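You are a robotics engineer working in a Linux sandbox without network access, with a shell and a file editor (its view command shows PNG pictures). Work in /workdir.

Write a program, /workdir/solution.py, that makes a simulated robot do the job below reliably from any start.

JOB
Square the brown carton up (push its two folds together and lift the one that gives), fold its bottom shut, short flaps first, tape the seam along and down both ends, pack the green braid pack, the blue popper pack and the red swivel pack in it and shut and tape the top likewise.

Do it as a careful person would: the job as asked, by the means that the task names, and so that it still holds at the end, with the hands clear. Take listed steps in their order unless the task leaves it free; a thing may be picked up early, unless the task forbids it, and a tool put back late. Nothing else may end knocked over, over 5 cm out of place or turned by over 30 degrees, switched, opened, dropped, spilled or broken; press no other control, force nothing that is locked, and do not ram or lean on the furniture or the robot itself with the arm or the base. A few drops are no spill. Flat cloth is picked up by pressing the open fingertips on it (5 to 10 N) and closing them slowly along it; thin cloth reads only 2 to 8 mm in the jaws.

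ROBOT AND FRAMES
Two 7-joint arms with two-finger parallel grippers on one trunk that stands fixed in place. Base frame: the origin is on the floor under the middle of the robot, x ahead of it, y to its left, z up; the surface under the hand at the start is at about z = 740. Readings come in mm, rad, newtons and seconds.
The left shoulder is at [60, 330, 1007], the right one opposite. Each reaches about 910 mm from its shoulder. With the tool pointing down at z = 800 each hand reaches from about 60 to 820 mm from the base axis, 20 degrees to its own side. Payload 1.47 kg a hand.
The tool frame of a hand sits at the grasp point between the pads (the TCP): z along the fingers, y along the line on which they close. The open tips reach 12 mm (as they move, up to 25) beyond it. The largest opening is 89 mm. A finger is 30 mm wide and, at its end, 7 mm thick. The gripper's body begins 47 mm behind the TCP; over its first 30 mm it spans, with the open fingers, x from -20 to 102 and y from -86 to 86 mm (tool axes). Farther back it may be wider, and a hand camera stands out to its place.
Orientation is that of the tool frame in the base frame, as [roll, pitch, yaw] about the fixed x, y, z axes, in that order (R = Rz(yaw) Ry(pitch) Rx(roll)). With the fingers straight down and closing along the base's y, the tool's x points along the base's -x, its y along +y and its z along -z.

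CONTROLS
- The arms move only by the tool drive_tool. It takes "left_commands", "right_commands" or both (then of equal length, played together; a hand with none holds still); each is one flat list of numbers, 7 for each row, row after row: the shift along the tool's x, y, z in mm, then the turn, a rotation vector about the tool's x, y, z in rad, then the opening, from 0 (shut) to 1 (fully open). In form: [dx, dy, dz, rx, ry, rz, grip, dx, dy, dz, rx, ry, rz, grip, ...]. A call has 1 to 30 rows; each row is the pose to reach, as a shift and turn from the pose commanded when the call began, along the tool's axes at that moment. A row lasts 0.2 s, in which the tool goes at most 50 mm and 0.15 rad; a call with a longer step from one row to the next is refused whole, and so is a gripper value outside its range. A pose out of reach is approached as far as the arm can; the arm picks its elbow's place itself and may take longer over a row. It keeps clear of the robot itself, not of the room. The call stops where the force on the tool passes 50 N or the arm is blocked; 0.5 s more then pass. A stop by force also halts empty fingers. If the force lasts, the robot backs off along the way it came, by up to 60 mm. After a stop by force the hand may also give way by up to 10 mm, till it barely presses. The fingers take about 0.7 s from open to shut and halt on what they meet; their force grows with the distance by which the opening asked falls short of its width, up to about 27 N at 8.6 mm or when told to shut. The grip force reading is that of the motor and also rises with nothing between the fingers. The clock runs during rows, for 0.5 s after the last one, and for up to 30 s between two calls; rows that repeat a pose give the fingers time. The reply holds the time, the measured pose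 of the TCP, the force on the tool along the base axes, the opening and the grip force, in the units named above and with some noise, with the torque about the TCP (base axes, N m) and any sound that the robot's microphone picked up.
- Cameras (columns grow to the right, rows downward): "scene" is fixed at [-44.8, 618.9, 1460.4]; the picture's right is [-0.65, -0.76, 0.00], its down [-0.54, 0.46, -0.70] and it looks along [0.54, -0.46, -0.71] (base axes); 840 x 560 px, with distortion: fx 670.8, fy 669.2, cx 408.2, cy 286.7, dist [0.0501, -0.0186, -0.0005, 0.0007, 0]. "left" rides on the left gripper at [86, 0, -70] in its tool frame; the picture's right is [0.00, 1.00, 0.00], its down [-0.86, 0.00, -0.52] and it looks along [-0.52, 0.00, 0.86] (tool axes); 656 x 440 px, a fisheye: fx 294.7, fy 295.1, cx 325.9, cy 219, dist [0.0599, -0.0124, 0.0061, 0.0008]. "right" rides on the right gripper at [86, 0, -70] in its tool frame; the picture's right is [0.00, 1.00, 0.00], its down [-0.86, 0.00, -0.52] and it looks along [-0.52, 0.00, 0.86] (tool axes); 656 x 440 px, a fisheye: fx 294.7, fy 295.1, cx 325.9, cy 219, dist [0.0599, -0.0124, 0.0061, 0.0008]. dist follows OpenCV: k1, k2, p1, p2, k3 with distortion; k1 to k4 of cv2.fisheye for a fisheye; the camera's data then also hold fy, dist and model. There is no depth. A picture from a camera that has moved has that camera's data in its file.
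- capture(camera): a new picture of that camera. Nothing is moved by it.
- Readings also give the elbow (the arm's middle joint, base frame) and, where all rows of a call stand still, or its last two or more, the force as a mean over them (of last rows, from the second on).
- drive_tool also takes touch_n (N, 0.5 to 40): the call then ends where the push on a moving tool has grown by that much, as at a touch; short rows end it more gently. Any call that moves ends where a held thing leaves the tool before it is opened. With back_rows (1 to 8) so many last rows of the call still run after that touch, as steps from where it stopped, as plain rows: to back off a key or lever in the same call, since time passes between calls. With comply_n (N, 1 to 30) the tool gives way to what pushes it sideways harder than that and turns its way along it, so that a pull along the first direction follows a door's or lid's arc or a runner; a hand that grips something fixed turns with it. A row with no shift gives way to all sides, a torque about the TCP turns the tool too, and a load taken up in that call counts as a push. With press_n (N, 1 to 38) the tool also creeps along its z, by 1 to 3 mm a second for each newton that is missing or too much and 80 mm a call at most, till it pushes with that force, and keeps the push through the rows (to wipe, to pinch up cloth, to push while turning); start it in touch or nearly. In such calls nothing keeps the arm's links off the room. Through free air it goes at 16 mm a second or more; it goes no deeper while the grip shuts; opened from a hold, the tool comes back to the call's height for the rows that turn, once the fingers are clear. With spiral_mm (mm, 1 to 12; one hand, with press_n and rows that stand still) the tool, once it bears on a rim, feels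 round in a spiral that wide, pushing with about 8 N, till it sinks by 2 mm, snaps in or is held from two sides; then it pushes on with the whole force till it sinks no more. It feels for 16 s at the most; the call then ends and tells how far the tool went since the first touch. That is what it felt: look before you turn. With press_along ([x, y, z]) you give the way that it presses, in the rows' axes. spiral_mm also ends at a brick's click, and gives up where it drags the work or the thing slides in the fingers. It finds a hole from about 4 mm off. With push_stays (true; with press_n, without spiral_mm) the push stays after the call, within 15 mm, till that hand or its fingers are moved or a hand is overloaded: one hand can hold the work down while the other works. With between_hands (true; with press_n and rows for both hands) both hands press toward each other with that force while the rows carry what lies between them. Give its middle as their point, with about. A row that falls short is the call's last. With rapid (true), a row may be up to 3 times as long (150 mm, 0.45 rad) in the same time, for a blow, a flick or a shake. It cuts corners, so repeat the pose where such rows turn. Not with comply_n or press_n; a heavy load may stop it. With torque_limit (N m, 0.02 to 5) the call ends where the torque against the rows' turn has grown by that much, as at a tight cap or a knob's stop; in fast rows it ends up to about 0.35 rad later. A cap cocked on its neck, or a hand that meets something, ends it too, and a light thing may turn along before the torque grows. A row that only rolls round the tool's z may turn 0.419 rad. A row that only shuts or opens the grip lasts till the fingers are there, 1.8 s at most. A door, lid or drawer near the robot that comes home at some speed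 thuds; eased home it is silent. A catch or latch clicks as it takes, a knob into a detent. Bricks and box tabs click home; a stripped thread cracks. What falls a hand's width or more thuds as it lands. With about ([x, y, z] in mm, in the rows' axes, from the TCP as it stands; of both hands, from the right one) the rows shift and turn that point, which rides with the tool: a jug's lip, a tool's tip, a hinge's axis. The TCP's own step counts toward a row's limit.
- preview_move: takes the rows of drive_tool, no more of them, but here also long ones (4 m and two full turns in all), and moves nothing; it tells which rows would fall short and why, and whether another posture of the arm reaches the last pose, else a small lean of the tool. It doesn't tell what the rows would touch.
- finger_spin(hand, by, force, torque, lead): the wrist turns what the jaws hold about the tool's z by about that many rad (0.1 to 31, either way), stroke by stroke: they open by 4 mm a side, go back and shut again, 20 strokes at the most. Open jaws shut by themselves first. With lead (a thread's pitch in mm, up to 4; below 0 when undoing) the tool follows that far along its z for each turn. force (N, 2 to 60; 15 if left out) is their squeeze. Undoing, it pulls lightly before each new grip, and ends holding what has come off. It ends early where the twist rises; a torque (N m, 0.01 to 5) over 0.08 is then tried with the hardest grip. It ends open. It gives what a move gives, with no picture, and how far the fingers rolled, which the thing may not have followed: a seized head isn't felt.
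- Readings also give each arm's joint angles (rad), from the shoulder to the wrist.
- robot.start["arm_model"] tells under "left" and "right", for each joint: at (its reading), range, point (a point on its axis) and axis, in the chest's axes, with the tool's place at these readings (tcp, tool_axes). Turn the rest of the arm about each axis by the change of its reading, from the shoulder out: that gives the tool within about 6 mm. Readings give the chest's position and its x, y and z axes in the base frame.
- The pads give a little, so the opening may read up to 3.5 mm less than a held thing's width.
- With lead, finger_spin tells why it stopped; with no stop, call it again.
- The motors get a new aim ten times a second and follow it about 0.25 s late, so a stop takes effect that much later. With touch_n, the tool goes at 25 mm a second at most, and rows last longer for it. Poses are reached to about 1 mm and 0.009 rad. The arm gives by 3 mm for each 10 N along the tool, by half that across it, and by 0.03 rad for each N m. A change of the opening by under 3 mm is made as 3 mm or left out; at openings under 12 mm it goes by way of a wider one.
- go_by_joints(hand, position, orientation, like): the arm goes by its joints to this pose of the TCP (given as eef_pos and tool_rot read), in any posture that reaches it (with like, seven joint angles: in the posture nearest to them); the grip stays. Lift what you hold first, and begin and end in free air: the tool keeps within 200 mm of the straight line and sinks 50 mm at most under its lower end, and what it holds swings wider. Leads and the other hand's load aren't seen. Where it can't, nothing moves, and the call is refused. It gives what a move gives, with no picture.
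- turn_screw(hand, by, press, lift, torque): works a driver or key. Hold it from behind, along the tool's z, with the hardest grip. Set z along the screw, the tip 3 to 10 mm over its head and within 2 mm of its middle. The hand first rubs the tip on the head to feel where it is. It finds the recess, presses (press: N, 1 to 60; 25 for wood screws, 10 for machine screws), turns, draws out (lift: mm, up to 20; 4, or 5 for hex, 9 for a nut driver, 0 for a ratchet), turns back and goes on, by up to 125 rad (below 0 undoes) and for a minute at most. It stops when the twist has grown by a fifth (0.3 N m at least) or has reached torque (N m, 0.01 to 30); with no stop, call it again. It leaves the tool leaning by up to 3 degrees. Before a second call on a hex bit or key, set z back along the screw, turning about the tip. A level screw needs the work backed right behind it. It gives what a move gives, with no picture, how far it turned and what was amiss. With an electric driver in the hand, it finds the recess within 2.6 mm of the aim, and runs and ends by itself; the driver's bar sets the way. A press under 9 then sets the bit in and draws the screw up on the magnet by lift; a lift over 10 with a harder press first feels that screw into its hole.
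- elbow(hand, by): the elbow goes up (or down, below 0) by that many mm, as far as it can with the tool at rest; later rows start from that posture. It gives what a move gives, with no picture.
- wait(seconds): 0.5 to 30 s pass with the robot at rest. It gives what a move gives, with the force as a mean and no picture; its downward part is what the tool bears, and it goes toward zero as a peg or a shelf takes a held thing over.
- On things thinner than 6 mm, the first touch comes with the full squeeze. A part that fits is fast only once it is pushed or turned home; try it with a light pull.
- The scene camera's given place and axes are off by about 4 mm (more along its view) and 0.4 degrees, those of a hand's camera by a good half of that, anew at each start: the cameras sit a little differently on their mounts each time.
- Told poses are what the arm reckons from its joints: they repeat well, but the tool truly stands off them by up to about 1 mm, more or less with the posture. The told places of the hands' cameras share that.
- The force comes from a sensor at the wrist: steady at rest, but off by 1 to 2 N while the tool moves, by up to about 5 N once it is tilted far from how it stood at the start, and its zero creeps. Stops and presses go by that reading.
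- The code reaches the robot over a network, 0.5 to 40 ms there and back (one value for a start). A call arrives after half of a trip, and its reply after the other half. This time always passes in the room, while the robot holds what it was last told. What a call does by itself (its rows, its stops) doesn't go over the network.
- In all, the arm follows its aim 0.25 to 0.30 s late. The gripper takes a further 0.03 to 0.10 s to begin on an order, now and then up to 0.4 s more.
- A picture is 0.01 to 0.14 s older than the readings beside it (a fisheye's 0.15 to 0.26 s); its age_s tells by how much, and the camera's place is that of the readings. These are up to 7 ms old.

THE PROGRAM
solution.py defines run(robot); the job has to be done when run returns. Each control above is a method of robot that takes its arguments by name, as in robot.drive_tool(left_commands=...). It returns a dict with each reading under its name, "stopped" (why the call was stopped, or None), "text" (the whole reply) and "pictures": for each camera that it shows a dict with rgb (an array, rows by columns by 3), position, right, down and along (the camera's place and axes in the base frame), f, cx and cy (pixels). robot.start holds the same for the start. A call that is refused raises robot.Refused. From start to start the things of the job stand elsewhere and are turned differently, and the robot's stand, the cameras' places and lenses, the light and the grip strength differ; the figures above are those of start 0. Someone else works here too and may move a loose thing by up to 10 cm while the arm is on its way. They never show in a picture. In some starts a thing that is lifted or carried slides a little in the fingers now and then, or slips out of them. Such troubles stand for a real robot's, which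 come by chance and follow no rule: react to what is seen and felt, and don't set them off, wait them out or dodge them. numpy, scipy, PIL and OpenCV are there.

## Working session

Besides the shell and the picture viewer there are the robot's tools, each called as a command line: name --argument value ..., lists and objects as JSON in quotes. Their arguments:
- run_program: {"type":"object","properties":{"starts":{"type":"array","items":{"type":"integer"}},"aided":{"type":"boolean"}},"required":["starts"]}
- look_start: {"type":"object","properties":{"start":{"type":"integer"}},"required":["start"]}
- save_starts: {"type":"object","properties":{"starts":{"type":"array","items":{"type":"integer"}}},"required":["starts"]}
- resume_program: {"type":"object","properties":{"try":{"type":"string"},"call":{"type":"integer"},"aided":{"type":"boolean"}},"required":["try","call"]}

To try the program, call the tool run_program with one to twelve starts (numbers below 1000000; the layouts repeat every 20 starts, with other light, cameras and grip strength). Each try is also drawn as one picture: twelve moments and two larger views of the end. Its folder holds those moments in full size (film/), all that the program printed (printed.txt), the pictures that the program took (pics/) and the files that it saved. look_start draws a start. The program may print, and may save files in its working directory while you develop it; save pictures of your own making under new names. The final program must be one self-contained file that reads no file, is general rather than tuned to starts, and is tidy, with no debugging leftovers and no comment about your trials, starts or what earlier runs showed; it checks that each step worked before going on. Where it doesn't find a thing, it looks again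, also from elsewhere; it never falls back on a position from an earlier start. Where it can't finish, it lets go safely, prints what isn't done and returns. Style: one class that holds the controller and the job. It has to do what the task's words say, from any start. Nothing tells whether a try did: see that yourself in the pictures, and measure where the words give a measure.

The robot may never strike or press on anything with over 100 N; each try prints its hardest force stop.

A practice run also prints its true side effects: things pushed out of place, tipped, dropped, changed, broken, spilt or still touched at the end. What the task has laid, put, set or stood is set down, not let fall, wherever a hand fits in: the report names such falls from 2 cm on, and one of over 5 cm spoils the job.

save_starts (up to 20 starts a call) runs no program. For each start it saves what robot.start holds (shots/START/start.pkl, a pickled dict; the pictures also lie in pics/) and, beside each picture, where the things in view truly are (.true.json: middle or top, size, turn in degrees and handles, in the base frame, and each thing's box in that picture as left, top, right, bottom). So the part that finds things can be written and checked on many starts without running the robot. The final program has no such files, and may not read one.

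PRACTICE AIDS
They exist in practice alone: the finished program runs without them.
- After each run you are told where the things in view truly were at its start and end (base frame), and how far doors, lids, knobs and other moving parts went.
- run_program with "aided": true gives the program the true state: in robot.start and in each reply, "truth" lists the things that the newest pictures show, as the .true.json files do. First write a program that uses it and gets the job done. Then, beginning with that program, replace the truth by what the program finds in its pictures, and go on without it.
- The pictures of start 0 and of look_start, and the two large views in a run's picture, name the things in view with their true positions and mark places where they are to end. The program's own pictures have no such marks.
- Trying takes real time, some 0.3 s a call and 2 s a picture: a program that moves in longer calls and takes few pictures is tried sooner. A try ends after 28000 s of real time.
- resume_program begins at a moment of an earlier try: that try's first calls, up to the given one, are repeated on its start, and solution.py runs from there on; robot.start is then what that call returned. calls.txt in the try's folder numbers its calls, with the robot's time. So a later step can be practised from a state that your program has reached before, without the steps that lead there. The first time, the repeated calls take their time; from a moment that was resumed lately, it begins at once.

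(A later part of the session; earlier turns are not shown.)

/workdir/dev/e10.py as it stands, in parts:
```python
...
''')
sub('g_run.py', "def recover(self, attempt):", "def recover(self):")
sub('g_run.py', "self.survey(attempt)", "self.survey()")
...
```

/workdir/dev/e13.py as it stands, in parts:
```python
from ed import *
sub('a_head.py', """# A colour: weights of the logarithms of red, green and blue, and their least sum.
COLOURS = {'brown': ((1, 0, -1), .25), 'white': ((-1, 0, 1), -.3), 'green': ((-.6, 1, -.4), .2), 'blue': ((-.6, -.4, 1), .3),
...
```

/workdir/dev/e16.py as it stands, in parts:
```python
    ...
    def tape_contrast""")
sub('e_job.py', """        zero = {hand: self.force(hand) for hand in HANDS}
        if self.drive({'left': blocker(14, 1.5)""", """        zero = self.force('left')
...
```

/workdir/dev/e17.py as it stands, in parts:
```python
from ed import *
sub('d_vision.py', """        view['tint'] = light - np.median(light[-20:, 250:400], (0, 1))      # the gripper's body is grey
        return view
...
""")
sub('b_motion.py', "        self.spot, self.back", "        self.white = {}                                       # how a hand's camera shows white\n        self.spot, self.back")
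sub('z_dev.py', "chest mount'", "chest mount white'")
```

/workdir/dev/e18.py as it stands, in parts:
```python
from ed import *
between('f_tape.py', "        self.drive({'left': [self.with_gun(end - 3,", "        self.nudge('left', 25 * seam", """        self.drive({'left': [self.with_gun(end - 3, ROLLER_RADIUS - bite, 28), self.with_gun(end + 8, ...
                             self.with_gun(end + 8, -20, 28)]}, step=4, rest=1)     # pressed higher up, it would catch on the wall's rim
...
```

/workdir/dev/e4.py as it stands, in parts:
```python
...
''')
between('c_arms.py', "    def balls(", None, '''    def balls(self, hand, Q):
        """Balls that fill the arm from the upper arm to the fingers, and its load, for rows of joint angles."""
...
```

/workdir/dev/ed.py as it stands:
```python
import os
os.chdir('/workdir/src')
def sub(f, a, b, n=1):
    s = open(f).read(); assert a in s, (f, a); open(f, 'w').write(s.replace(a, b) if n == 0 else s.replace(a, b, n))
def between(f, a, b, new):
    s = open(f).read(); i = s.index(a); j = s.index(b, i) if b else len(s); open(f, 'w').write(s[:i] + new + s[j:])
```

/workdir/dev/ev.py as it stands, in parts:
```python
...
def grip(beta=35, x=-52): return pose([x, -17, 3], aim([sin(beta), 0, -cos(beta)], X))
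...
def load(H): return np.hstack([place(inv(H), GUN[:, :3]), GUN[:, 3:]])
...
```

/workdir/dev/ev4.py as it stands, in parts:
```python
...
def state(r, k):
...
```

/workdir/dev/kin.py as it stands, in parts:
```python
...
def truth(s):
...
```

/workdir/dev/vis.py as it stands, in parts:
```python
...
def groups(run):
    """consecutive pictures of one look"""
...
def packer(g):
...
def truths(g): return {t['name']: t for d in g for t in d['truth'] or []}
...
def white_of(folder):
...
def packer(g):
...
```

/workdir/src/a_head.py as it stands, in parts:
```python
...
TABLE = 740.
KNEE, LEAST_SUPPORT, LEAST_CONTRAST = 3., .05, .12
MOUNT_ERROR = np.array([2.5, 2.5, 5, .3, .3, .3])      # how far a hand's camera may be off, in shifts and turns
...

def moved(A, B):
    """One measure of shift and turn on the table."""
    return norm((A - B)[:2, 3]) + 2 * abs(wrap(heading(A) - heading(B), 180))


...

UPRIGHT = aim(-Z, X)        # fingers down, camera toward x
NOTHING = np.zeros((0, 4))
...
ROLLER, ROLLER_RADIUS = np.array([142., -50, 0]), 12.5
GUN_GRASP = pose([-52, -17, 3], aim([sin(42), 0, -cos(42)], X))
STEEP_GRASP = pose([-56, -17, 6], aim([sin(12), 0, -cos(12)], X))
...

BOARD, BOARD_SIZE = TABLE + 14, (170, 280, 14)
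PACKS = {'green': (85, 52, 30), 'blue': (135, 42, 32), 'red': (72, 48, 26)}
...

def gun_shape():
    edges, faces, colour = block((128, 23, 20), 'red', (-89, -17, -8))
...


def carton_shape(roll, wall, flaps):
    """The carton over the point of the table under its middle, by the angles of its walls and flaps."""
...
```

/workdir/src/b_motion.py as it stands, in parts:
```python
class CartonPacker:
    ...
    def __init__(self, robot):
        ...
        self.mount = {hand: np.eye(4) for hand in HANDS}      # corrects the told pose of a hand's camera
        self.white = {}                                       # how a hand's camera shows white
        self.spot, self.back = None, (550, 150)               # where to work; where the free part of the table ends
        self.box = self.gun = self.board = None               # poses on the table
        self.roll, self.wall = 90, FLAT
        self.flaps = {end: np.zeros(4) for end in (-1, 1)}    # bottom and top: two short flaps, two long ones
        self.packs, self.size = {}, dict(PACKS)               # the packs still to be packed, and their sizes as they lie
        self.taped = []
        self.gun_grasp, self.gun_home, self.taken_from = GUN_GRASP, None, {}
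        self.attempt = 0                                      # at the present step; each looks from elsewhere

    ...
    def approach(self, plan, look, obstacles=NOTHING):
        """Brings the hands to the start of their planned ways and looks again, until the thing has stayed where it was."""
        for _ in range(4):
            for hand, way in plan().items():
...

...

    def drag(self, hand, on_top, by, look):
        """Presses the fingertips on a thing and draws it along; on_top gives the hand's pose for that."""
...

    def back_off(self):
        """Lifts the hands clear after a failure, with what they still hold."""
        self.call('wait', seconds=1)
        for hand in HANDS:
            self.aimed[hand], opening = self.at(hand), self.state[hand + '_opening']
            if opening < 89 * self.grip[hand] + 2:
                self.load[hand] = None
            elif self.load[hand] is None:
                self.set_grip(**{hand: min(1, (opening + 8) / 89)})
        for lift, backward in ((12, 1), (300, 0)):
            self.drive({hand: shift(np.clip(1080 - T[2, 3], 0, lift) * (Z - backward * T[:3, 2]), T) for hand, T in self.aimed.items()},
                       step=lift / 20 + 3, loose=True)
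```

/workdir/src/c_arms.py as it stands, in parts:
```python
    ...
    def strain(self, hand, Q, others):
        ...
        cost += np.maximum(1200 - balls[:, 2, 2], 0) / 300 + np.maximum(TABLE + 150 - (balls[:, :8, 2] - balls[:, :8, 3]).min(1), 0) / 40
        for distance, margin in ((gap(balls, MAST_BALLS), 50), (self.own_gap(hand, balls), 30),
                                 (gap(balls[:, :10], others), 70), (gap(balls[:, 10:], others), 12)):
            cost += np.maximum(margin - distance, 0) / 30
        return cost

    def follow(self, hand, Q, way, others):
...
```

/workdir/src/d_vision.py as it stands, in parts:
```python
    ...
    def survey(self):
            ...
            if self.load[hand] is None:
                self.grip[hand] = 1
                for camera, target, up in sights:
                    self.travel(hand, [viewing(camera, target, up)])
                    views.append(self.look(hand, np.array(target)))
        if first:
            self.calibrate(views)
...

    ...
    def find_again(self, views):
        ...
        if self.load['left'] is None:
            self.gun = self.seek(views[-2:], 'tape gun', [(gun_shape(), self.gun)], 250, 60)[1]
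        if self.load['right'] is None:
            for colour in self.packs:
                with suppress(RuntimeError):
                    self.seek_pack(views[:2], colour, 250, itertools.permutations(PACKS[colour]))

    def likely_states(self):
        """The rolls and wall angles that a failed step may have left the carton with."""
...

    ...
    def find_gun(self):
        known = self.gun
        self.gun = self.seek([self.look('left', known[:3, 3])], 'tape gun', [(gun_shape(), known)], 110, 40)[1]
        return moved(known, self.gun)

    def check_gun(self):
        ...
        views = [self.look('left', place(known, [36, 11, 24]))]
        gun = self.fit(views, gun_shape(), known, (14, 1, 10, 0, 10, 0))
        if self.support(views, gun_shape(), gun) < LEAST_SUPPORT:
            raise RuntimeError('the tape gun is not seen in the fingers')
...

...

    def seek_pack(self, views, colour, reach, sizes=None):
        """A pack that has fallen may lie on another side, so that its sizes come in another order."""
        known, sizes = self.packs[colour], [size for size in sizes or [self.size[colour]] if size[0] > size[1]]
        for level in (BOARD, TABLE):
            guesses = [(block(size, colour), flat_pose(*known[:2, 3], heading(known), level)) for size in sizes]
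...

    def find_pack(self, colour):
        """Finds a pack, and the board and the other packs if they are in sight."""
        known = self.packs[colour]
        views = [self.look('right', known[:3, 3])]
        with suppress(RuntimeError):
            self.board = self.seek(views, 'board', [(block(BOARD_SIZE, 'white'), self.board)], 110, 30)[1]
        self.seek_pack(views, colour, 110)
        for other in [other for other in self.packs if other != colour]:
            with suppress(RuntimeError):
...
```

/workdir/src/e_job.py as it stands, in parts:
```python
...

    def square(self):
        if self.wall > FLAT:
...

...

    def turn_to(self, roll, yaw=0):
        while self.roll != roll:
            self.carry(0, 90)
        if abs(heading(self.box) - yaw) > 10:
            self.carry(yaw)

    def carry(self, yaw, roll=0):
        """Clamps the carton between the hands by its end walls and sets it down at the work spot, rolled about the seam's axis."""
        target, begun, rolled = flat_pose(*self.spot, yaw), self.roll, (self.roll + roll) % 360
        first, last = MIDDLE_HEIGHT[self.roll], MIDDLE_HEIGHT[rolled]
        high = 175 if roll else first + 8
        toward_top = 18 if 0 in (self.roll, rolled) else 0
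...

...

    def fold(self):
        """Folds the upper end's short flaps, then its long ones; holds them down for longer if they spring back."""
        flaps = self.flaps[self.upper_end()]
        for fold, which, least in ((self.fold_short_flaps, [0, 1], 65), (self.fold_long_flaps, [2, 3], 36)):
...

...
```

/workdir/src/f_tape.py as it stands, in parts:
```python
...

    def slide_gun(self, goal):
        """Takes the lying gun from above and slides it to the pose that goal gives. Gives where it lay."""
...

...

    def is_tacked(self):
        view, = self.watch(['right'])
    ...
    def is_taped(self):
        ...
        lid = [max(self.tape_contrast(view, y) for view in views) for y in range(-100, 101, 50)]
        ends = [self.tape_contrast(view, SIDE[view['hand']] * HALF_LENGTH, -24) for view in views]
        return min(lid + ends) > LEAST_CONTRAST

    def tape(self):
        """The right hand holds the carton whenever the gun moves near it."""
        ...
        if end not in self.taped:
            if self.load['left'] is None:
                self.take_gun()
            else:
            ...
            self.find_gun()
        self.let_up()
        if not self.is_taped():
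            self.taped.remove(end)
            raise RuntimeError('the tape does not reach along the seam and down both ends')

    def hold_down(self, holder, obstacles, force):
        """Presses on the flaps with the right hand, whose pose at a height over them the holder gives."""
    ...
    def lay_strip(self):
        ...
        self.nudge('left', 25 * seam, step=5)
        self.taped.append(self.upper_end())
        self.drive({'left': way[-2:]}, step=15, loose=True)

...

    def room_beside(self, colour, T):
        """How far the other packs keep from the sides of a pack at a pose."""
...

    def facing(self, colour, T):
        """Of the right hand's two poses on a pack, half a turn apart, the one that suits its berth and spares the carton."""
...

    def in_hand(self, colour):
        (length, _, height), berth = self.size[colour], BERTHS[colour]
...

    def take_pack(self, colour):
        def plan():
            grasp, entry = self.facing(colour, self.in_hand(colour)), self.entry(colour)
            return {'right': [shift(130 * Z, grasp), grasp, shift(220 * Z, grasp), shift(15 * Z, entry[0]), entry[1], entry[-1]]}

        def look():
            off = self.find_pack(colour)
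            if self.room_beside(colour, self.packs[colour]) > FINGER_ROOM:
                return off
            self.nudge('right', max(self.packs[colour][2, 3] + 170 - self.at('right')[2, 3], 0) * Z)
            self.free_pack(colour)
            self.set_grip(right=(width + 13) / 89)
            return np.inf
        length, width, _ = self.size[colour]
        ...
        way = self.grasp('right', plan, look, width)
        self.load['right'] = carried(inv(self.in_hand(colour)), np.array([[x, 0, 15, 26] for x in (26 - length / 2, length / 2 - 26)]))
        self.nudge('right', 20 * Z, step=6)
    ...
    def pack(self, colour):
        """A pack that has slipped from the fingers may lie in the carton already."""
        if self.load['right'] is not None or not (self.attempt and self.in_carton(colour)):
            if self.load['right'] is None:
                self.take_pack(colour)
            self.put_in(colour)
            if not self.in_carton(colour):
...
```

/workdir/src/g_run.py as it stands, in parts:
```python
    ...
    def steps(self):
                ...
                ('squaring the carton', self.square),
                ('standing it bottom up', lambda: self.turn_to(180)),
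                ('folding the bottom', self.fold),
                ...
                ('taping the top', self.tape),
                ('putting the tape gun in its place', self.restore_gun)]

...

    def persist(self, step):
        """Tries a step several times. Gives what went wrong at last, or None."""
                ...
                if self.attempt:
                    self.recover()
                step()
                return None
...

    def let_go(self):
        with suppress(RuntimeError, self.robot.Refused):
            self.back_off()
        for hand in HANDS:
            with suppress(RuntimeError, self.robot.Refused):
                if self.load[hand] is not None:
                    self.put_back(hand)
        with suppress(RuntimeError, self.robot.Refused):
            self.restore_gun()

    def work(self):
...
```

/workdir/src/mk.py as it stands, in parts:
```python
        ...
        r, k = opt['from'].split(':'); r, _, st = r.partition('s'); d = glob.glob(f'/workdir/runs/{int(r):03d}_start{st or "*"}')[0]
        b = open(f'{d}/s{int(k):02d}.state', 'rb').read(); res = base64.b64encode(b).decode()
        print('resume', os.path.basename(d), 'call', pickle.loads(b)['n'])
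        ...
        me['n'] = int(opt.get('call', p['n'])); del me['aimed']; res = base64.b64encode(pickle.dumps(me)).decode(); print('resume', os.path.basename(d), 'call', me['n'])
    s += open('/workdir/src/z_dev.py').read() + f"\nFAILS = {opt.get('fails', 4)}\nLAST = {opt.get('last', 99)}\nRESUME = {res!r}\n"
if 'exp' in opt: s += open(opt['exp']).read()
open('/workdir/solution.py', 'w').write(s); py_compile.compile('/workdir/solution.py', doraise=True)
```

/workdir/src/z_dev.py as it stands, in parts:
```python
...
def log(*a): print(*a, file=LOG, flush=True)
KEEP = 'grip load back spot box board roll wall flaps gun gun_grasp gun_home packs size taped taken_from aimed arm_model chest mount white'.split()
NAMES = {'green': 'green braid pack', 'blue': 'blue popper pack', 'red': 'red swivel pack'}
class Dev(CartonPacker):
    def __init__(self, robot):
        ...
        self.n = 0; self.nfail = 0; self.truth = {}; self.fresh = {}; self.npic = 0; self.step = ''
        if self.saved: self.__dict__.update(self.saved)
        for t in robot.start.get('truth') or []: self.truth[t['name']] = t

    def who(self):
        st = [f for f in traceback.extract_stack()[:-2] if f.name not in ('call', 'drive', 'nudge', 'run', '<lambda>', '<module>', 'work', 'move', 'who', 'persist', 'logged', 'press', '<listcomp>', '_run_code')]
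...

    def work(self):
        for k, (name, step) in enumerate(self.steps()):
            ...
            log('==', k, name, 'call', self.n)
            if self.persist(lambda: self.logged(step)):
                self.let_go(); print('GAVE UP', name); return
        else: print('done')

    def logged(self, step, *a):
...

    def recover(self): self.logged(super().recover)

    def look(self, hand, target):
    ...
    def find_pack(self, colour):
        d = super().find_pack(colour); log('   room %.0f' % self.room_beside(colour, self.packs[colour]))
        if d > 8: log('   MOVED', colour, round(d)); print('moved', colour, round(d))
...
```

```bash
cd /workdir/dev; cat > e19.py <<'E'
from ed import *
# ---- head
sub('a_head.py', "KNEE, LEAST_SUPPORT, LEAST_CONTRAST = 3., .05, .12", "KNEE, LEAST_SUPPORT, LEAST_CONTRAST = 3., .05, .2")
sub('a_head.py', '''def moved(A, B):
    """One measure of shift and turn on the table."""
    return norm((A - B)[:2, 3]) + 2 * abs(wrap(heading(A) - heading(B), 180))
''', '''def moved(A, B, period=180):
    """One measure of shift and turn on the table."""
    return norm((A - B)[:2, 3]) + 2 * abs(wrap(heading(A) - heading(B), period))


def slanted(angle):
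    """Fingers that point down and, by an angle, ahead; the camera is on their upper side."""
    return aim([sin(angle), 0, -cos(angle)], [cos(angle), 0, sin(angle)])
''')
sub('a_head.py', "UPRIGHT = aim(-Z, X)        # fingers down, camera toward x", "UPRIGHT = slanted(0)")
between('a_head.py', "GUN_GRASP = ", "BOARD, BOARD_SIZE", '''GUN_GRASP, STEEP_GRASP = pose([-52, -17, 3], slanted(42)), pose([-62, -17, 6], slanted(12))
GUN_BALLS = np.array([[142, -50, 0, 26], [100, -30, 0, 30], [36, 35, 0, 38], [36, -13, 0, 38], [60, 11, 0, 38], [12, 11, 0, 38],
                      [-50, -17, 0, 20], [-95, -17, 0, 20], [-138, -17, 0, 20]], float)

''')
between('a_head.py', "def gun_shape():", "def carton_shape", '''def gun_shape(flipped=False):
    """The tape gun with its roll on top or, flipped about its handle, with its side plate on top."""
    if flipped:
        edges, faces, colour = block((112, 23, 20), 'red', (-97, -17, -18))
        plate = [[x, y, 27] for x, y in ((-41, -2), (-41, -59), (67, -59), (147, 16), (140, 22), (100, 10))]
        rings = [edge for radius in (54.5, 37) for edge in circle(36, -45, 22, radius) if edge[0][1] + edge[1][1] < -125]
        return Shape(edges + rings + list(zip(plate, plate[1:] + plate[:1])), faces + [[[19, -77, 22], 34 * X, 17 * Y]], colour)
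    edges, faces, colour = block((128, 23, 20), 'red', (-89, -17, -8))
    rings = circle(36, 11, 24, 54.5) + circle(36, 11, 24, 37) + circle(36, 11, 30, 14, 12) + circle(142, -50, 25, 12, 8)
    return Shape(edges + rings, faces + [[[9, -16, 24], 54 * X, 54 * Y]], colour)


''')
# ---- motion
sub('b_motion.py', """        self.gun_grasp, self.gun_home, self.taken_from = GUN_GRASP, None, {}
""", """        self.gun_grasp, self.gun_home, self.flipped = GUN_GRASP, None, False
        self.taken_from = {}
""")
# ---- arms
sub('c_arms.py', """        for distance, margin in ((gap(balls, MAST_BALLS), 50), (self.own_gap(hand, balls), 30),
                                 (gap(balls[:, :10], others), 70), (gap(balls[:, 10:], others), 12)):
            cost += np.maximum(margin - distance, 0) / 30
        return cost
""", """        mast = gap(balls, MAST_BALLS)
        for distance, margin in ((mast, 50), (self.own_gap(hand, balls), 30), (gap(balls[:, :10], others), 70), (gap(balls[:, 10:], others), 12)):
            cost += np.maximum(margin - distance, 0) / 30
        return cost + np.maximum(20 - mast, 0) / 10
""")
# ---- vision
sub('d_vision.py', """            self.gun = self.seek(views[-2:], 'tape gun', [(gun_shape(), self.gun)], 250, 60)[1]
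""", """            guesses = [(gun_shape(flipped), flat_pose(self.back[0] - 50, self.back[1] + 270, yaw, GUN_LEVEL))
                       for flipped in (False, True) for yaw in range(0, 360, 90)]
            best, self.gun = self.seek(views[-2:], 'tape gun', guesses, 320, 45)
            self.flipped = best > 3
""")
sub('d_vision.py', "'tape gun', [(gun_shape(), known)], 110, 40)[1]", "'tape gun', [(gun_shape(self.flipped), known)], 110, 40)[1]")
sub('d_vision.py', """        gun = self.fit(views, gun_shape(), known, (14, 1, 10, 0, 10, 0))
""", """        gun = max([self.fit(views, gun_shape(), known, spread) for spread in ((10, 1, 8, 0, 8, 0), (20, 1, 35, 0, 22, 0))],
                  key=lambda T: self.score(views, gun_shape(), T))
""")
sub('d_vision.py', """        self.seek_pack(views, colour, 110)
        for other""", """        self.seek_pack(views, colour, 110, self.attempt > 0)
        for other""")
sub('d_vision.py', "self.seek_pack(views[:2], colour, 250, itertools.permutations(PACKS[colour]))", "self.seek_pack(views[:2], colour, 250, True)")
sub('d_vision.py', """    def seek_pack(self, views, colour, reach, sizes=None):""", """    def seek_pack(self, views, colour, reach, fallen=False):""")
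sub('d_vision.py', """        known, sizes = self.packs[colour], [size for size in sizes or [self.size[colour]] if size[0] > size[1]]
""", """        known = self.packs[colour]
        sizes = [size for size in itertools.permutations(PACKS[colour]) if size[0] > size[1]] if fallen else [self.size[colour]]
""")
# ---- tape
between('f_tape.py', "    def slide_gun(self, goal):", "    def is_tacked", '''    def gun_place(self, reach):
        """The gun's own place, shifted till it is as far from the shoulder as a slanted grasp needs."""
        home = self.gun if self.gun_home is None else self.gun_home
        return shift(max(reach - norm(home[:2, 3] - (60, 330)), 0) * np.array([.95, .35, 0]), home)

    def grasp_gun(self, way):
        self.set_grip(left=.6)
        way = self.grasp('left', lambda: {'left': way()}, self.find_gun, HANDLE_WIDTH)
        self.gun_home = self.gun if self.gun_home is None else self.gun_home
        return way

    def slide_gun(self, reach):
        """Takes the lying gun from above, slides it to its place and turns it there, with its head away from the carton."""
        def way():
            goal, start = self.gun_place(reach), self.gun @ STEEP_GRASP
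            turn = wrap(heading(goal) - 90) - wrap(heading(self.gun) - 90)
            there = [pose((goal @ STEEP_GRASP)[:3, 3], rot(Z, t * turn) @ start[:3, :3]) for t in np.linspace(0, 1, 4)]
            return [shift(130 * Z, start), start, *there, shift(130 * Z, there[-1])]
        if moved(self.gun, self.gun_place(reach), 360) > 25:
            way = self.grasp_gun(way)
            self.drive({'left': way[2:-1]}, step=8, turn=4)
            self.gun = self.gun_place(reach)
            self.set_grip(left=.6)
            self.drive({'left': way[-1]}, step=15)
            if self.find_gun() > 25:
                raise RuntimeError('the tape gun is not in its place')

    def turn_gun_over(self):
        """Lifts the flipped gun by its tail and rolls it; set down head first, it swivels in the fingers till it lies flat."""
        def way():
            stations = [(-125, 130, 35, 0), (-125, 2, 35, 0), *[(-60, 320, 35, -roll) for roll in (0, 60, 120, 180)], (60, 290, 90, 180),
                        *[(150 - 275 * sin(lean), 275 * cos(lean) - 29, slant, 180) for lean, slant in ((15, 90), (40, 90), (55, 75), (70, 55), (81, 32))],
                        (-150, 130, 32, 180)]
            return [self.gun @ pose([x, -17, z], slanted(slant) @ rot(Z, roll)) for x, z, slant, roll in stations]
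        way = self.grasp_gun(way)
        self.load['left'] = NOTHING
        self.drive({'left': way[2:8]}, step=20)
        self.drive({'left': way[8:-1]}, step=8, turn=4)
        self.load['left'], self.flipped = None, False
        self.set_grip(left=.6)
        self.drive({'left': way[-1]}, step=15)
        self.travel('left', [self.gun @ shift(130 * Z, STEEP_GRASP)])
        self.find_gun()

    def lay_gun(self, reach):
        """Puts a gun right that has fallen or lies amiss."""
        if self.flipped:
            self.slide_gun(580)
            self.turn_gun_over()
        self.slide_gun(reach)

    def take_gun(self):
        def way():
            if moved(self.gun, self.gun_place(510)) > 45:
                raise RuntimeError('the tape gun has been moved')
            grasp = self.gun @ GUN_GRASP
            return [shift(130 * Z, grasp), grasp, shift(260 * Z, grasp), self.gun_ready()]
        self.lay_gun(510)
        self.gun_grasp = GUN_GRASP
        way = self.grasp_gun(way)
        self.load['left'] = carried(inv(GUN_GRASP), GUN_BALLS)
        self.nudge('left', 30 * Z, step=6)
        self.drive({'left': way[2]}, step=20)
        self.check_gun()

''')
sub('f_tape.py', "SIDE[view['hand']] * HALF_LENGTH, -24)", "SIDE[view['hand']] * HALF_LENGTH, -30)")
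sub('f_tape.py', """        self.let_up()
        if not self.is_taped():""", """        self.let_up()
        self.lay_gun(510)
        if not self.is_taped():""")
sub('g_run.py', "('putting the tape gun in its place', self.restore_gun)]", "('putting the tape gun in its place', lambda: self.lay_gun(0))]")
sub('g_run.py', """            self.restore_gun()
""", """            if self.gun_home is not None:
                self.lay_gun(0)
""")
sub('g_run.py', "range(4)", "range(6)")
sub('z_dev.py', "gun_home packs", "gun_home flipped packs")
sub('z_dev.py', "            if self.persist(lambda: self.logged(step)):", """            if AGAIN and self.saved and k == self.saved['k']:
                def step(real=step):
                    if not self.attempt: raise RuntimeError('resumed')
                    real()
            if self.persist(lambda: self.logged(step)):""")
sub('z_dev.py', "        if self.saved: self.__dict__.update(self.saved)", "        if self.saved: self.__dict__.update(self.saved); self.white = self.white or {h: np.array(w) for h, w in WHITE.items()}")
sub('mk.py', "RESUME = {res!r}\\n\"", "RESUME = {res!r}\\nAGAIN = {opt.get('again', 0)}\\nWHITE = {white}\\n\"")
sub('mk.py', "    s += open('/workdir/src/z_dev.py')", """    white = {}
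    if res:
        sys.path.insert(0, '/workdir/dev'); import vis
        try: white = {h: w.tolist() for h, w in vis.white_of(d).items()}
        except IndexError: pass
    s += open('/workdir/src/z_dev.py')""")
E
python3 e19.py; cat off.py; cat t13.py; cat kin.py | head -80
```

```text
import sys, glob, pickle, numpy as np
exec(''.join(open(p).read() for p in sorted(glob.glob('/workdir/src/[a-g]_*.py'))))
class FakeRobot:
    start = pickle.load(open('/workdir/shots/17/start.pkl', 'rb'))
    class Refused(Exception): pass
def new(): return CartonPacker(FakeRobot())
from t10 import *
import sys
NAMES = {'green': 'green braid pack', 'blue': 'blue popper pack', 'red': 'red swivel pack'}
for a in sys.argv[1:]:
    run, ks = a.split(':'); ds = [vw.get(run, k) for k in ks.split(',')]; views = []
    mount = vw.get(run, 12)['me']['mount']
    for d in ds:
        p = packer([d]); p.mount = mount; views.append(p.look(d['hand'], np.array([520, p.at(d['hand'])[1, 3], 740.])))
    allt = dict(truth=[t for d in ds for t in d['truth']]); t0 = time.time()
    (p.find_things if p.spot is None else p.find_again)(views)
    print(a, '%.0fs' % (time.time() - t0), 'board', err(tp(allt, 'order board', 7), p.board), '| gun', err(tp(allt, 'red tape gun', 0), p.gun), *['| %s %s %s' % (c, p.size[c][2], err(tp(allt, NAMES[c], PACKS[c][2] / 2), T)) for c, T in p.packs.items()])
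"""kinematic dry run of the whole job on the saved layouts"""
from off import *
import json, traceback
D = lambda q: np.degrees(q).round().astype(int).tolist()
def truth(s):
    t = {}
    for f in glob.glob(f'/workdir/shots/{s}/pics/*.true.json'):
        j = json.load(open(f)); j = j if isinstance(j, list) else j.get('things', j); t.update({x['name']: x for x in j})
    return t
class Kin(CartonPacker):
    def __init__(self, s):
        r = FakeRobot(); r.start = pickle.load(open(f'/workdir/shots/{s}/start.pkl', 'rb')); super().__init__(r); self.t = truth(s); self.notes = []; self.swings = 0
    def note(self, s):
        st = [f.name for f in traceback.extract_stack() if f.filename == '<string>' and f.name not in ('drive', 'nudge', 'move', '<lambda>', 'persist', 'approach', 'push')]
        s = f'{self.k}:' + '/'.join(st[-2:]) + ' ' + s
        if not any(n.split(' ')[:3] == s.split(' ')[:3] for n in self.notes): self.notes.append(s)
    def setq(self, hand, q):
        (p,), (R,) = self.forward(hand, q[None])[:2]
        self.state.update({hand + '_joint angles': q, hand + '_eef_pos': p, hand + '_tool_rot': Rotation.from_matrix(R).as_euler('xyz')})
    def call(self, control, **a): return {'stopped': None, 'text': ''}
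    def run_way(self, hand, way):
        Q = self.joints(hand)[None]; qs = []; worst = 0
        for T in refine([self.aimed[hand], *way], 30, 7):
            Q, e = self.solve(hand, T, Q, 4); qs.append(Q[0]); worst = max(worst, e[0])
        return np.array(qs), worst
    def drive(self, ways, step=40, turn=8, rest=0, loose=False, **o):
        for hand in ways:
            way = np.reshape(ways[hand], (-1, 4, 4)); qs, e = self.run_way(hand, way)
            if e > .01 and not loose: self.note(f'{hand} OOR {e:.2f} {D(qs[-1])}')
            b = self.balls(hand, qs)
            if len(ways) == 1 and gap(b, self.arm_balls(OTHER[hand])).min() < -5: self.note(f'{hand} other {gap(b, self.arm_balls(OTHER[hand])).min():.0f}')
            if self.own_gap(hand, b).min() < 0: self.note(f'{hand} own {self.own_gap(hand, b).min():.0f}')
            if gap(b, MAST_BALLS).min() < 10: self.note(f'{hand} mast {gap(b, MAST_BALLS).min():.0f}')
            if qs[:, 3].max() > 2.93: self.note(f'{hand} j4 {D(qs[:, 3].max())}')
            x, y, z, r = np.moveaxis(b, 2, 0); lf = np.maximum.reduce([self.back[0] + .45 * (z - TABLE) - x, np.abs(y - self.back[1]) - 200, z - 1010]) - r
            if self.spot is not None and lf.min() < 0: self.note(f'{hand} leaflet {lf.min():.0f}')
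            self.setq(hand, qs[-1]); self.aimed[hand] = way[-1] if e < .01 else self.at(hand)
            self.state[hand + '_opening'] = max(89 * self.grip[hand], 22.5 if self.grip[hand] == 0 else 0) + (4.5 if .3 < self.grip[hand] < .53 else 0)
        return False
    def in_reach(self, hand, way): return self.run_way(hand, way)[1] < .01
    def swing(self, hand, route): self.setq(hand, route[-1]); self.aimed[hand] = self.at(hand); self.swings += 1; return True
    def travel(self, hand, way, obstacles=NOTHING):
        try: super().travel(hand, way, obstacles)
        except RuntimeError:
            others = np.vstack([self.arm_balls(OTHER[hand]), obstacles]); c, q = self.postures(hand, way, others); q = q[0]; b = self.balls(hand, q)
            self.note(f'{hand} NOWAY {c[0]:.1f} {D(q[0])} {D(q[-1])} minj4 {D(q[:, 3].min())} strain {self.strain(hand, q, others).max():.1f} gap {gap(b, others).min():.0f} at {way[0][:3, 3].round()}'); self.setq(hand, q[0]); self.aimed[hand] = self.at(hand)
        c = self.follow(hand, self.joints(hand)[None], way, np.vstack([self.arm_balls(OTHER[hand]), obstacles]))[0][0]
        if c > 2.5: self.note(f'{hand} cost {c:.1f}')
    def pushing(self, *a): return 8
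    def push(self, hand, direction, force, reach, zero=None, give=.6): self.nudge(hand, min(reach / 2, 12) * direction); return True
    def look(self, hand, target): return {'hand': hand}
    def calibrate(self, views): pass
    def seek_box(self, hands): return [{'hand': h} for h in hands]
    def fit(self, views, shape, start, spread): return flat_pose(self.box[0, 3] - 190, 0, 0) if spread[0] == 120 else start
    def measure_wall(self, v): pass
    def measure_flaps(self, v, w): pass
    def tape_contrast(self, view, y, z=0): return float(self.flaps[self.upper_end()][2] == 90)
    def check_gun(self): pass
    def check_pack(self, c): pass
    def find_gun(self): return 0
    def find_pack(self, c): return 0
    def make_room(self): pass
    def seek(self, views, name, guesses, reach, turn):
        t = self.t; c = t.get('brown carton') or t['brown carton inside']; yaw = wrap(c['yaw'] + 90, 180); box = flat_pose(*c.get('centre', c.get('top'))[:2], yaw) @ pose([44 * ('top' in c), -85, 0])
        if name == 'carton': return 0, box
        if name == 'tape gun':
            g = t.get('red tape gun'); return 0, flat_pose(*g['centre'][:2], g['yaw'], GUN_LEVEL) if g else flat_pose(box[0, 3], box[1, 3] + 340, 0, GUN_LEVEL)
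        if name == 'board': b = t.get('order board') or dict(centre=box[:3, 3] - 320 * Y, yaw=90); return 0, flat_pose(*b['centre'][:2], b['yaw'])
        p = [v for k, v in t.items() if k.startswith(name.split()[0]) and k.endswith('pack')]; p = p[0] if p else dict(centre=box[:3, 3] - 320 * Y + 90 * X * (list(PACKS).index(name.split()[0]) - 1), yaw=90); return 0, flat_pose(*p['centre'][:2], p['yaw'], BOARD)
if __name__ == '__main__':
  for s in map(int, sys.argv[1:]):
    p = Kin(s)
    try:
        for p.k, (name, step) in enumerate(p.steps()): step()
    except (RuntimeError, KeyError) as e: p.notes.append(f'{p.k} FAIL {e!r} ' + '/'.join(f.name for f in traceback.extract_tb(e.__traceback__)[1:]))
    print(s, p.spot is not None and p.spot.round(), 'sw', p.swings, *p.notes, sep=' | ', flush=True)
```

```bash
cd /workdir/dev; cat > e20.py <<'E'
from ed import *
# ---- motion
between('b_motion.py', "    def back_off(self):", None, '''    def back_off(self):
        """Lifts the hands clear after a failure; the gun goes first, as its tape may still hold on to the carton."""
        self.call('wait', seconds=1)
        for hand in HANDS:
            self.aimed[hand], opening = self.at(hand), self.state[hand + '_opening']
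            if opening < 89 * self.grip[hand] + 2:
                self.load[hand] = None
            elif self.load[hand] is None:
                self.set_grip(**{hand: min(1, (opening + 8) / 89)})
        for hands in [HANDS] if self.load['left'] is None else [['left'], ['right']]:
            for lift, backward in ((12, 1), (300, 0)):
                self.drive({hand: shift(np.clip(1080 - T[2, 3], 0, lift) * (Z - backward * T[:3, 2]), T)
                            for hand, T in self.aimed.items() if hand in hands}, step=lift / 20 + 3, loose=True)
''')
between('b_motion.py', "    def drag(self", "    def back_off", "")
# ---- vision
between('d_vision.py', "            if self.load[hand] is None:\n                self.grip[hand] = 1", "        if first:", """            self.grip[hand] = 1
            for camera, target, up in sights:
                self.travel(hand, [viewing(camera, target, up)])
                views.append(self.look(hand, np.array(target)))
""")
between('d_vision.py', "        if self.load['left'] is None:\n            guesses", "    def likely_states", """        guesses = [(gun_shape(flipped), flat_pose(self.back[0] - 50, self.back[1] + 270, yaw, GUN_LEVEL))
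                   for flipped in (False, True) for yaw in range(0, 360, 90)]
        best, self.gun = self.seek(views[2:], 'tape gun', guesses, 320, 45)
        self.flipped = best > 3
        for colour in self.packs:
            with suppress(RuntimeError):
                self.seek_pack(views[:2], colour, 300, True)

""")
# ---- job
between('e_job.py', "    def make_room(self):", "    def square(self):", '''    def make_room(self):
        """Draws the flat carton aside if a finger wouldn't fit between a fold and the board or the gun."""
        def plan():
            on_top = self.box @ touching(10 * Z, UPRIGHT, (0, 0, 12))
            return {'left': [shift(v, on_top) for v in (175 * Z, 15 * Z, by + 15 * Z, by + 175 * Z)]}
        for _ in range(4):
            board, gun = place(inv(self.lower_wall()), outline(self.board, BOARD_SIZE)), carried(inv(self.lower_wall()) @ self.gun, GUN_BALLS)
            least = board[np.abs(board[:, 0]) < 25, 1].max(initial=-999) - RIGHT_FOLD + 36
            most = (gun[:, 1] - gun[:, 3])[np.abs(gun[:, 0]) < gun[:, 3] + 20].min(initial=999) - LEFT_FOLD - 42
            aside = np.clip(0, least, most) if least < most else (least + most) / 2
            if abs(aside) < 5:
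                return
            by = (aside + 2 * np.sign(aside)) * self.box[:3, 1]
            way = self.approach(plan, self.find_box)['left']
            self.drive({'left': way[1]})
            if not self.push('left', -Z, 9, 25):
                raise RuntimeError('the flat carton was not felt under the fingers')
            self.nudge('left', by, step=5)
            self.drive({'left': way[2:]}, step=20)
            self.find_box()
        raise RuntimeError('no room beside the flat carton')

''')
between('e_job.py', "    def turn_to(self", "        first, last = MIDDLE", '''    def turn_to(self, roll, yaw=0):
        """Stands the carton on the work spot, with its top (roll 0) or its bottom (180) up."""
        while self.roll != roll:
            self.carry(flat_pose(*self.spot, 0), 90)
        if moved(self.box, flat_pose(*self.spot, yaw)) > 35:
            self.carry(flat_pose(*self.spot, yaw))

    def carry(self, target, roll=0):
        """Clamps the carton between the hands by its end walls and sets it down at a target, rolled about the seam's axis."""
        begun, rolled = self.roll, (self.roll + roll) % 360
''')
sub('e_job.py', '''    def fold(self):
        """Folds the upper end's short flaps, then its long ones; holds them down for longer if they spring back."""
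''', '''    def fold(self, roll):
        """Folds an end's short flaps, then its long ones; holds them down for longer if they spring back."""
        self.turn_to(roll)
''')
# ---- tape
sub('f_tape.py', """        self.lay_gun(510)
        self.gun_grasp = GUN_GRASP
""", """        self.gun_grasp = GUN_GRASP
""")
between('f_tape.py', "    def tape(self):", "    def hold_down", '''    def tape(self, roll):
        """The right hand holds the carton whenever the gun moves near it."""
        self.lay_gun(510)
        self.turn_to(roll, TAPING_YAW)
        if not (self.attempt and self.is_taped()):
            self.take_gun()
            if not self.is_tacked():
                self.tack()
                if not self.is_tacked():
                    raise RuntimeError('the tape does not keep the flaps shut')
            self.lay_strip()
            self.put_back('left')
            self.find_gun()
            self.let_up()
            if not self.is_taped():
                raise RuntimeError('the tape does not reach along the seam and down both ends')

''')
sub('f_tape.py', "        self.taped.append(self.upper_end())\n", "")
sub('b_motion.py', "        self.taped = []\n", "")
between('f_tape.py', "    def room_beside(self", "    def facing", '''    def room_beside(self, colour, packs, at=0, span=40):
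        """How far the other packs keep from the sides of a pack, within a span of a place along it."""
        others = [outline(T, self.size[other]) for other, T in packs.items() if other != colour]
        x, y, _ = place(inv(packs[colour]), np.reshape(others, (-1, 3))).T
        return np.abs(y[np.abs(x - at) < span]).min(initial=999) - self.size[colour][1] / 2

''')
between('f_tape.py', "    def facing", "    def in_hand", '''    def on_pack(self, colour):
        """Of the right hand's two poses on a pack, half a turn apart, the one that suits its berth and spares the carton."""
        def merit(grasp):
            return grasp[:3, 0] @ rot(Z, BERTHS[colour].turn / 3)[:, 0] + min(self.carton_gap(carried(grasp, GRIPPER_BALLS)[None])[0], 25) / 5
        return max([self.packs[colour] @ pose(0 * Z, rot(Z, half)) @ self.in_hand(colour) for half in (0, 180)], key=merit)

    def make_way(self, colour):
        """Sets the carton aside if it stands in the hand's way to a pack."""
        balls = carried(self.on_pack(colour), GRIPPER_BALLS)
        if self.carton_gap(balls[None])[0] < 15:
            shifts = np.array(sorted(itertools.product((0, 30, 60), range(-80, 81, 20), [0], [0]), key=norm))
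            self.carry(shift(shifts[np.argmax(np.minimum(self.carton_gap(balls - shifts[:, None]), 35)), :3], self.box))

    def free_pack(self, colour):
        """Makes room for a finger beside a pack, by sliding it or its neighbour aside."""
        for by, which, end in itertools.product(sorted(range(-70, 71, 10), key=abs), self.packs, (-1, 1)):
            after, at = {**self.packs, which: self.packs[which] @ pose(by * Y)}, end * (self.size[which][0] / 2 - 3)
            rooms = [self.room_beside(which, packs, at, 18) for packs in (self.packs, after)]
            rooms += [self.room_beside(which, after, 0, abs(at) + 6) + 10, self.room_beside(colour, after) - 8]
            if min(rooms) > FINGER_ROOM and (after[which][2, 3] < BOARD - 1 or self.on_board(after[which], 10)):
                return self.slide_pack(which, at, by)
        raise RuntimeError(f'no room beside the {colour} pack')

    def slide_pack(self, colour, at, by):
        """Takes a pack by an end that stands out and slides it sideways."""
        def plan():
            grasp = touching([at, 0, height - 15], aim(-Z, -at * X), (0, 0, 22))
            return {'right': [self.packs[colour] @ shift([0, y, z], grasp) for y, z in ((0, 130), (0, 0), (by, 0), (by, 130))]}
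        _, width, height = self.size[colour]
        self.set_grip(right=(width + 13) / 89)
        way = self.grasp('right', plan, lambda: self.find_pack(colour), width)
        self.drive({'right': way[2]}, step=5)
        self.set_grip(right=(width + 13) / 89)
        self.drive({'right': way[3]}, step=15)
        self.packs[colour] = self.packs[colour] @ pose(by * Y)
        self.find_pack(colour)

''')
between('f_tape.py', "    def take_pack(self", "        self.load['right'] = carried", '''    def take_pack(self, colour):
        def plan():
            grasp, entry = self.on_pack(colour), self.entry(colour)
            if self.room_beside(colour, self.packs) < FINGER_ROOM or self.carton_gap(carried(grasp, GRIPPER_BALLS)[None])[0] < 10:
                raise RuntimeError(f'no room beside the {colour} pack')
            return {'right': [shift(130 * Z, grasp), grasp, shift(220 * Z, grasp), shift(15 * Z, entry[0]), entry[1], entry[-1]]}
        self.make_way(colour)
        if self.room_beside(colour, self.packs) < FINGER_ROOM + 3:
            self.free_pack(colour)
        length, width, _ = self.size[colour]
        self.set_grip(right=(width + 13) / 89)
        way = self.grasp('right', plan, lambda: self.find_pack(colour), width)
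''')
between('f_tape.py', "        if self.load['right'] is not None or not", "            self.put_in(colour)", """        if not (self.attempt and self.in_carton(colour)):
            self.take_pack(colour)
""")
# ---- run
between('g_run.py', "                ('standing it bottom up'", "                ('putting the tape gun", """                ('folding the bottom', lambda: self.fold(180)),
                ('taping the bottom', lambda: self.tape(180)),
                ('standing it upright', lambda: self.turn_to(0)),
                *[(f'packing the {colour} pack', lambda colour=colour: self.pack(colour)) for colour in PACKS],
                ('folding the top', lambda: self.fold(0)),
                ('taping the top', lambda: self.tape(0)),
""")
between('g_run.py', "    def recover(self):", "    def persist", '''    def let_go(self):
        """Gets clear after a failure and puts back what the hands hold."""
        self.back_off()
        for hand in HANDS:
            if self.load[hand] is not None:
                self.put_back(hand)

''')
sub('g_run.py', """                    self.recover()
""", """                    self.let_go()
                    self.survey()
""")
between('g_run.py', "    def let_go(self):\n        with suppress", "    def work", "")
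sub('g_run.py', """                self.let_go()
                print(""", """                with suppress(RuntimeError, self.robot.Refused):
                    self.let_go()
                    if self.gun_home is not None:
                        self.lay_gun(0)
                print(""")
# ---- dev
sub('z_dev.py', "size taped taken_from", "size taken_from")
sub('z_dev.py', "    def recover(self): self.logged(super().recover)\n", "    def survey(self): self.logged(super().survey)\n\n    def let_go(self): self.logged(super().let_go)\n")
sub('z_dev.py', "log('   room %.0f' % self.room_beside(colour, self.packs[colour]))", "log('   room %.0f' % self.room_beside(colour, self.packs), 'carton %.0f' % self.carton_gap(carried(self.on_pack(colour), GRIPPER_BALLS)[None])[0])")
sub('mk.py', "b = open(f'{d}/s{int(k):02d}.state', 'rb').read(); res", "b = open(f'{d}/s{int(k):02d}.state', 'rb').read(); b = pickle.dumps(dict(pickle.loads(b), k=int(opt['k']))) if 'k' in opt else b; res")
E
python3 e20.py; cat > g5.py <<'E'
from t10 import *
import sys
NAMES = {'green': 'green braid pack', 'blue': 'blue popper pack', 'red': 'red swivel pack'}
ims=[]
for run in sys.argv[1:]:
  for g in groups(run):
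    if g[0]['tag']=='find_box' and g[0]['me']['load']['right'] is not None:
        p=packer(g); c=g[0]['step'].split()[2]; known=p.at('right')@inv(p.in_hand(c)); v=p.look('right',known[:3,3]); sh=block(p.size[c],c)
        T=p.fit([v],sh,known,(35,1,15,0,15,0)); e=inv(known)@T; t=truths(g).get(NAMES[c])
        print(run,c,'fit',place(e,[0,0,PACKS[c][2]/2]).round(1),'%.1f'%np.degrees(np.arcsin(-e[2,0])),'true',t and place(inv(known),t['centre']).round(1),'sup %.2f'%p.support([v],sh,T))
        ims.append(draw(p,v,sh,T,(255,0,255),sp=2)[100:,130:-130])
vw.tile(ims[:6],3,width=1200)
E
OMP_NUM_THREADS=1 python3 g5.py 41s0 41s14 41s7 41s12 41s15 41s18
```

```text
41s0 green fit [-2.7  0.3 11.5] 1.3 true [-0.1  0.4 14. ] sup 0.31
41s0 blue fit [ 5.6 -1.7 14.5] 4.8 true [-0.5 -0.6 15.3] sup 0.29
41s0 red fit [-18.5   0.7  -3.1] 5.5 true [1.1 0.4 9.5] sup 0.29
41s14 green fit [-7.2  0.2  3. ] 13.2 true [ 0.6 -0.3 14.8] sup 0.28
41s14 blue fit [ 3.8 -0.5  8.6] -7.7 true [ 2.1 -0.2 16.8] sup 0.24
41s14 red fit [-24.    0.1  -4.8] 15.6 true [ 1.3 -0.5 11.4] sup 0.31
41s7 green fit [-9.2  0.8  2.7] 12.3 true [ 0.7  0.3 14.6] sup 0.27
41s7 blue fit [12.9 -0.3 14. ] 2.1 true [-0.2 -0.7 16. ] sup 0.29
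41s7 red fit [-21.8   0.5   0.2] 12.7 true [ 2.2  0.1 14. ] sup 0.28
41s12 green fit [-2.6  0.3 14.6] 1.4 true [-0.7  0.1 15.3] sup 0.30
41s12 blue fit [15.  -0.9 15.3] 0.9 true [ 1.4 -0.8 15.9] sup 0.28
41s12 red fit [-23.1   0.1   0.5] 12.6 true [-2.4  0.3 13.9] sup 0.28
41s15 green fit [-5.9  0.7  3.5] 13.7 true [ 2.4  0.1 14.4] sup 0.29
41s15 blue fit [ 3.  -0.9 13.3] 3.4 true [-0.6 -0.4 13.5] sup 0.28
41s15 red fit [-22.4   0.8   0.4] 10.7 true [-0.6 -0.6 12.9] sup 0.30
41s18 green fit [-3.1 -0.1 13.1] 2.1 true [-0.  -0.  14.4] sup 0.30
41s18 blue fit [12.3 -0.1 19.5] 5.7 true [-0.6  1.  15.4] sup 0.28
41s18 red fit [-26.4  -1.7  -3.2] 15.7 true [-0.3  0.3 12.5] sup 0.29
```

View /workdir/tmp/a.png

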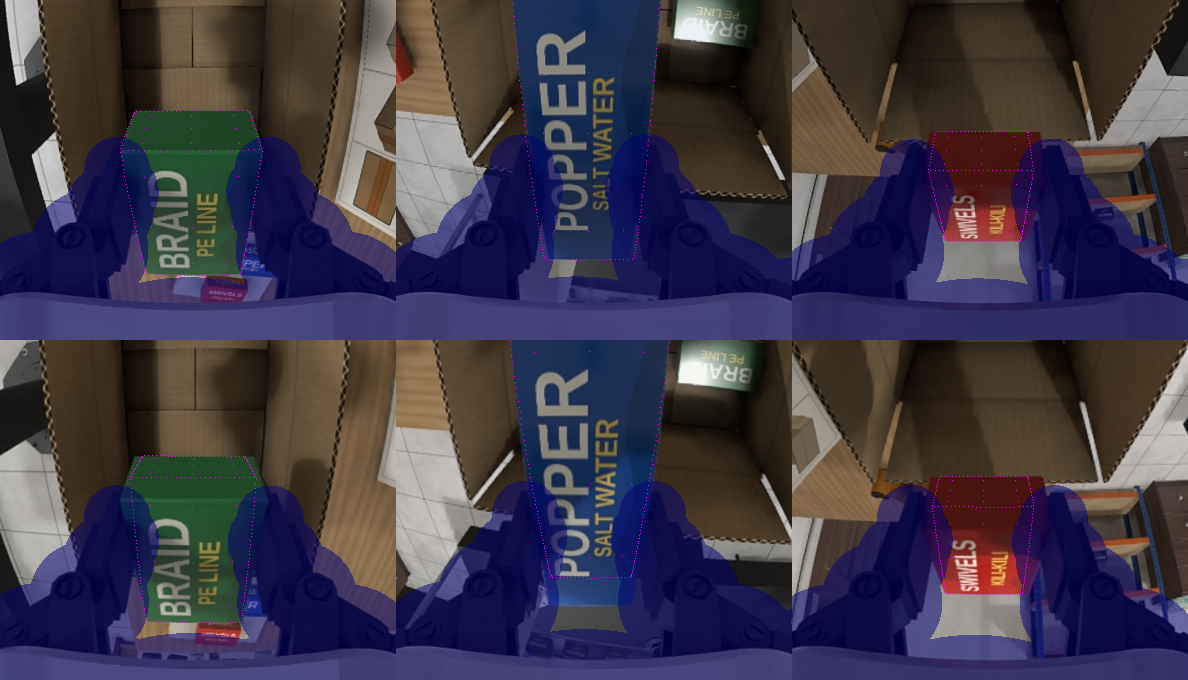

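```bash
cd /workdir/dev; ls ../runs/040_start0/*survey* | xargs -n1 basename | cut -c2-4 | tr '\n' ' '; sed -i 's/| gun., err(tp(allt, .red tape gun., 0), p.gun)/| gun\x27, p.flipped, err(tp(allt, \x27red tape gun\x27, 0), p.gun), round(heading(p.gun))/' t13.py; (OMP_NUM_THREADS=1 python3 t13.py 41s14:86,87,88,89 41s14:90,91,92,93 41s14:94,95,96,97 &
cat > g6.py <<'E'
from t10 import *
import sys
for run in sys.argv[1:]:
  for g in groups(run):
    if g[0]['tag']=='check_gun':
        p=packer(g); p.check_gun(); G=p.at('left')@inv(p.gun_grasp); D=GUN_GRASP@inv(p.gun_grasp); t=truths(g).get('red tape gun'); s=''
        if t and t.get('handles'):
            c,h=place(inv(G),t['centre']),place(inv(G),t['handles'][0]); a=np.degrees(np.arctan2(h[2]-c[2],c[0]-h[0])); s='x %.1f rz %.1f'%(c[0],c[2]-142*sin(a))
        print(run,'%.0f/%.0f'%(D[2,3],np.degrees(np.arcsin(-D[2,0]))),s,end='; ')
  print()
E
OMP_NUM_THREADS=1 python3 g6.py 41s0 41s14 41s7 41s12; wait)
```

```text
001 002 003 004 005 006 007 008 040 041 042 043 056 057 058 059 062 063 064 065 41s0 -34/13 x -4.6 rz -1.9; 41s0 -35/13 x -5.0 rz 2.3; 41s0 -35/13 x -4.7 rz 1.9; 41s0 -30/15 x -2.1 rz 0.0; 41s0 -3/4 x -0.8 rz -2.7; 41s0 -4/4 x -0.0 rz 0.0; 41s0 -5/4 x 0.1 rz 1.6; 41s0 -4/3 x -0.6 rz -1.2; 
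41s14 -26/-2 x -1.9 rz -2.1; 41s14 -25/-0 x -0.3 rz 1.0; 41s14 -26/-1 x -1.2 rz -0.8; 41s14 -28/-1 x -2.5 rz -5.4; 
41s7 -5/4 x -0.9 rz -3.1; 41s7 -5/4 x -0.3 rz -2.4; 41s7 -5/3 x 0.3 rz -3.3; 41s7 -6/4 x -1.4 rz -3.0; 41s7 -6/5 x -0.5 rz -3.9; 41s7 -6/4 x 0.6 rz -1.8; 41s7 -5/5 x 0.6 rz -2.4; 41s7 -10/6 x -1.1 rz -1.8; 
41s12 -2/-2 x -1.7 rz -2.1; 41s12 -3/-1 x -0.6 rz -0.6; 41s12 -3/-1 x 0.1 rz -0.6; 41s12 -1/-2 x -2.5 rz -0.9; 41s12 -1/-0 x -2.6 rz -2.8; 41s12 -4/3 x -0.5 rz 1.2; 41s12 -3/4 x 0.6 rz 3.8; 41s12 -2/2 x -2.5 rz -1.7; 
41s14:86,87,88,89 5s board -2.0 19.0 0.0 -0.8 | gun True 0.3 32.6 2.0 0.5 104
41s14:90,91,92,93 6s board -2.0 19.0 0.0 -0.8 | gun True -0.4 33.3 2.0 0.6 105
41s14:94,95,96,97 6s board (598 -179 -9) | gun True -0.1 32.3 2.0 0.4 104
```

```bash
cd /workdir/src; python3 - <<'E'
import sys; sys.path.insert(0,'/workdir/dev')
from ed import *
sub('z_dev.py', "        for t in robot.start.get('truth') or []: self.truth[t['name']] = t\n", "        for t in robot.start.get('truth') or []: self.truth[t['name']] = t\n        if AGAIN > 1 and self.gun_home is None: self.gun_home = self.gun\n")
E
./mk.py dev pic=41s14:85 call=569 k=9 again=2 fails=3
```

```text
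resume 041_start14 call 569
```

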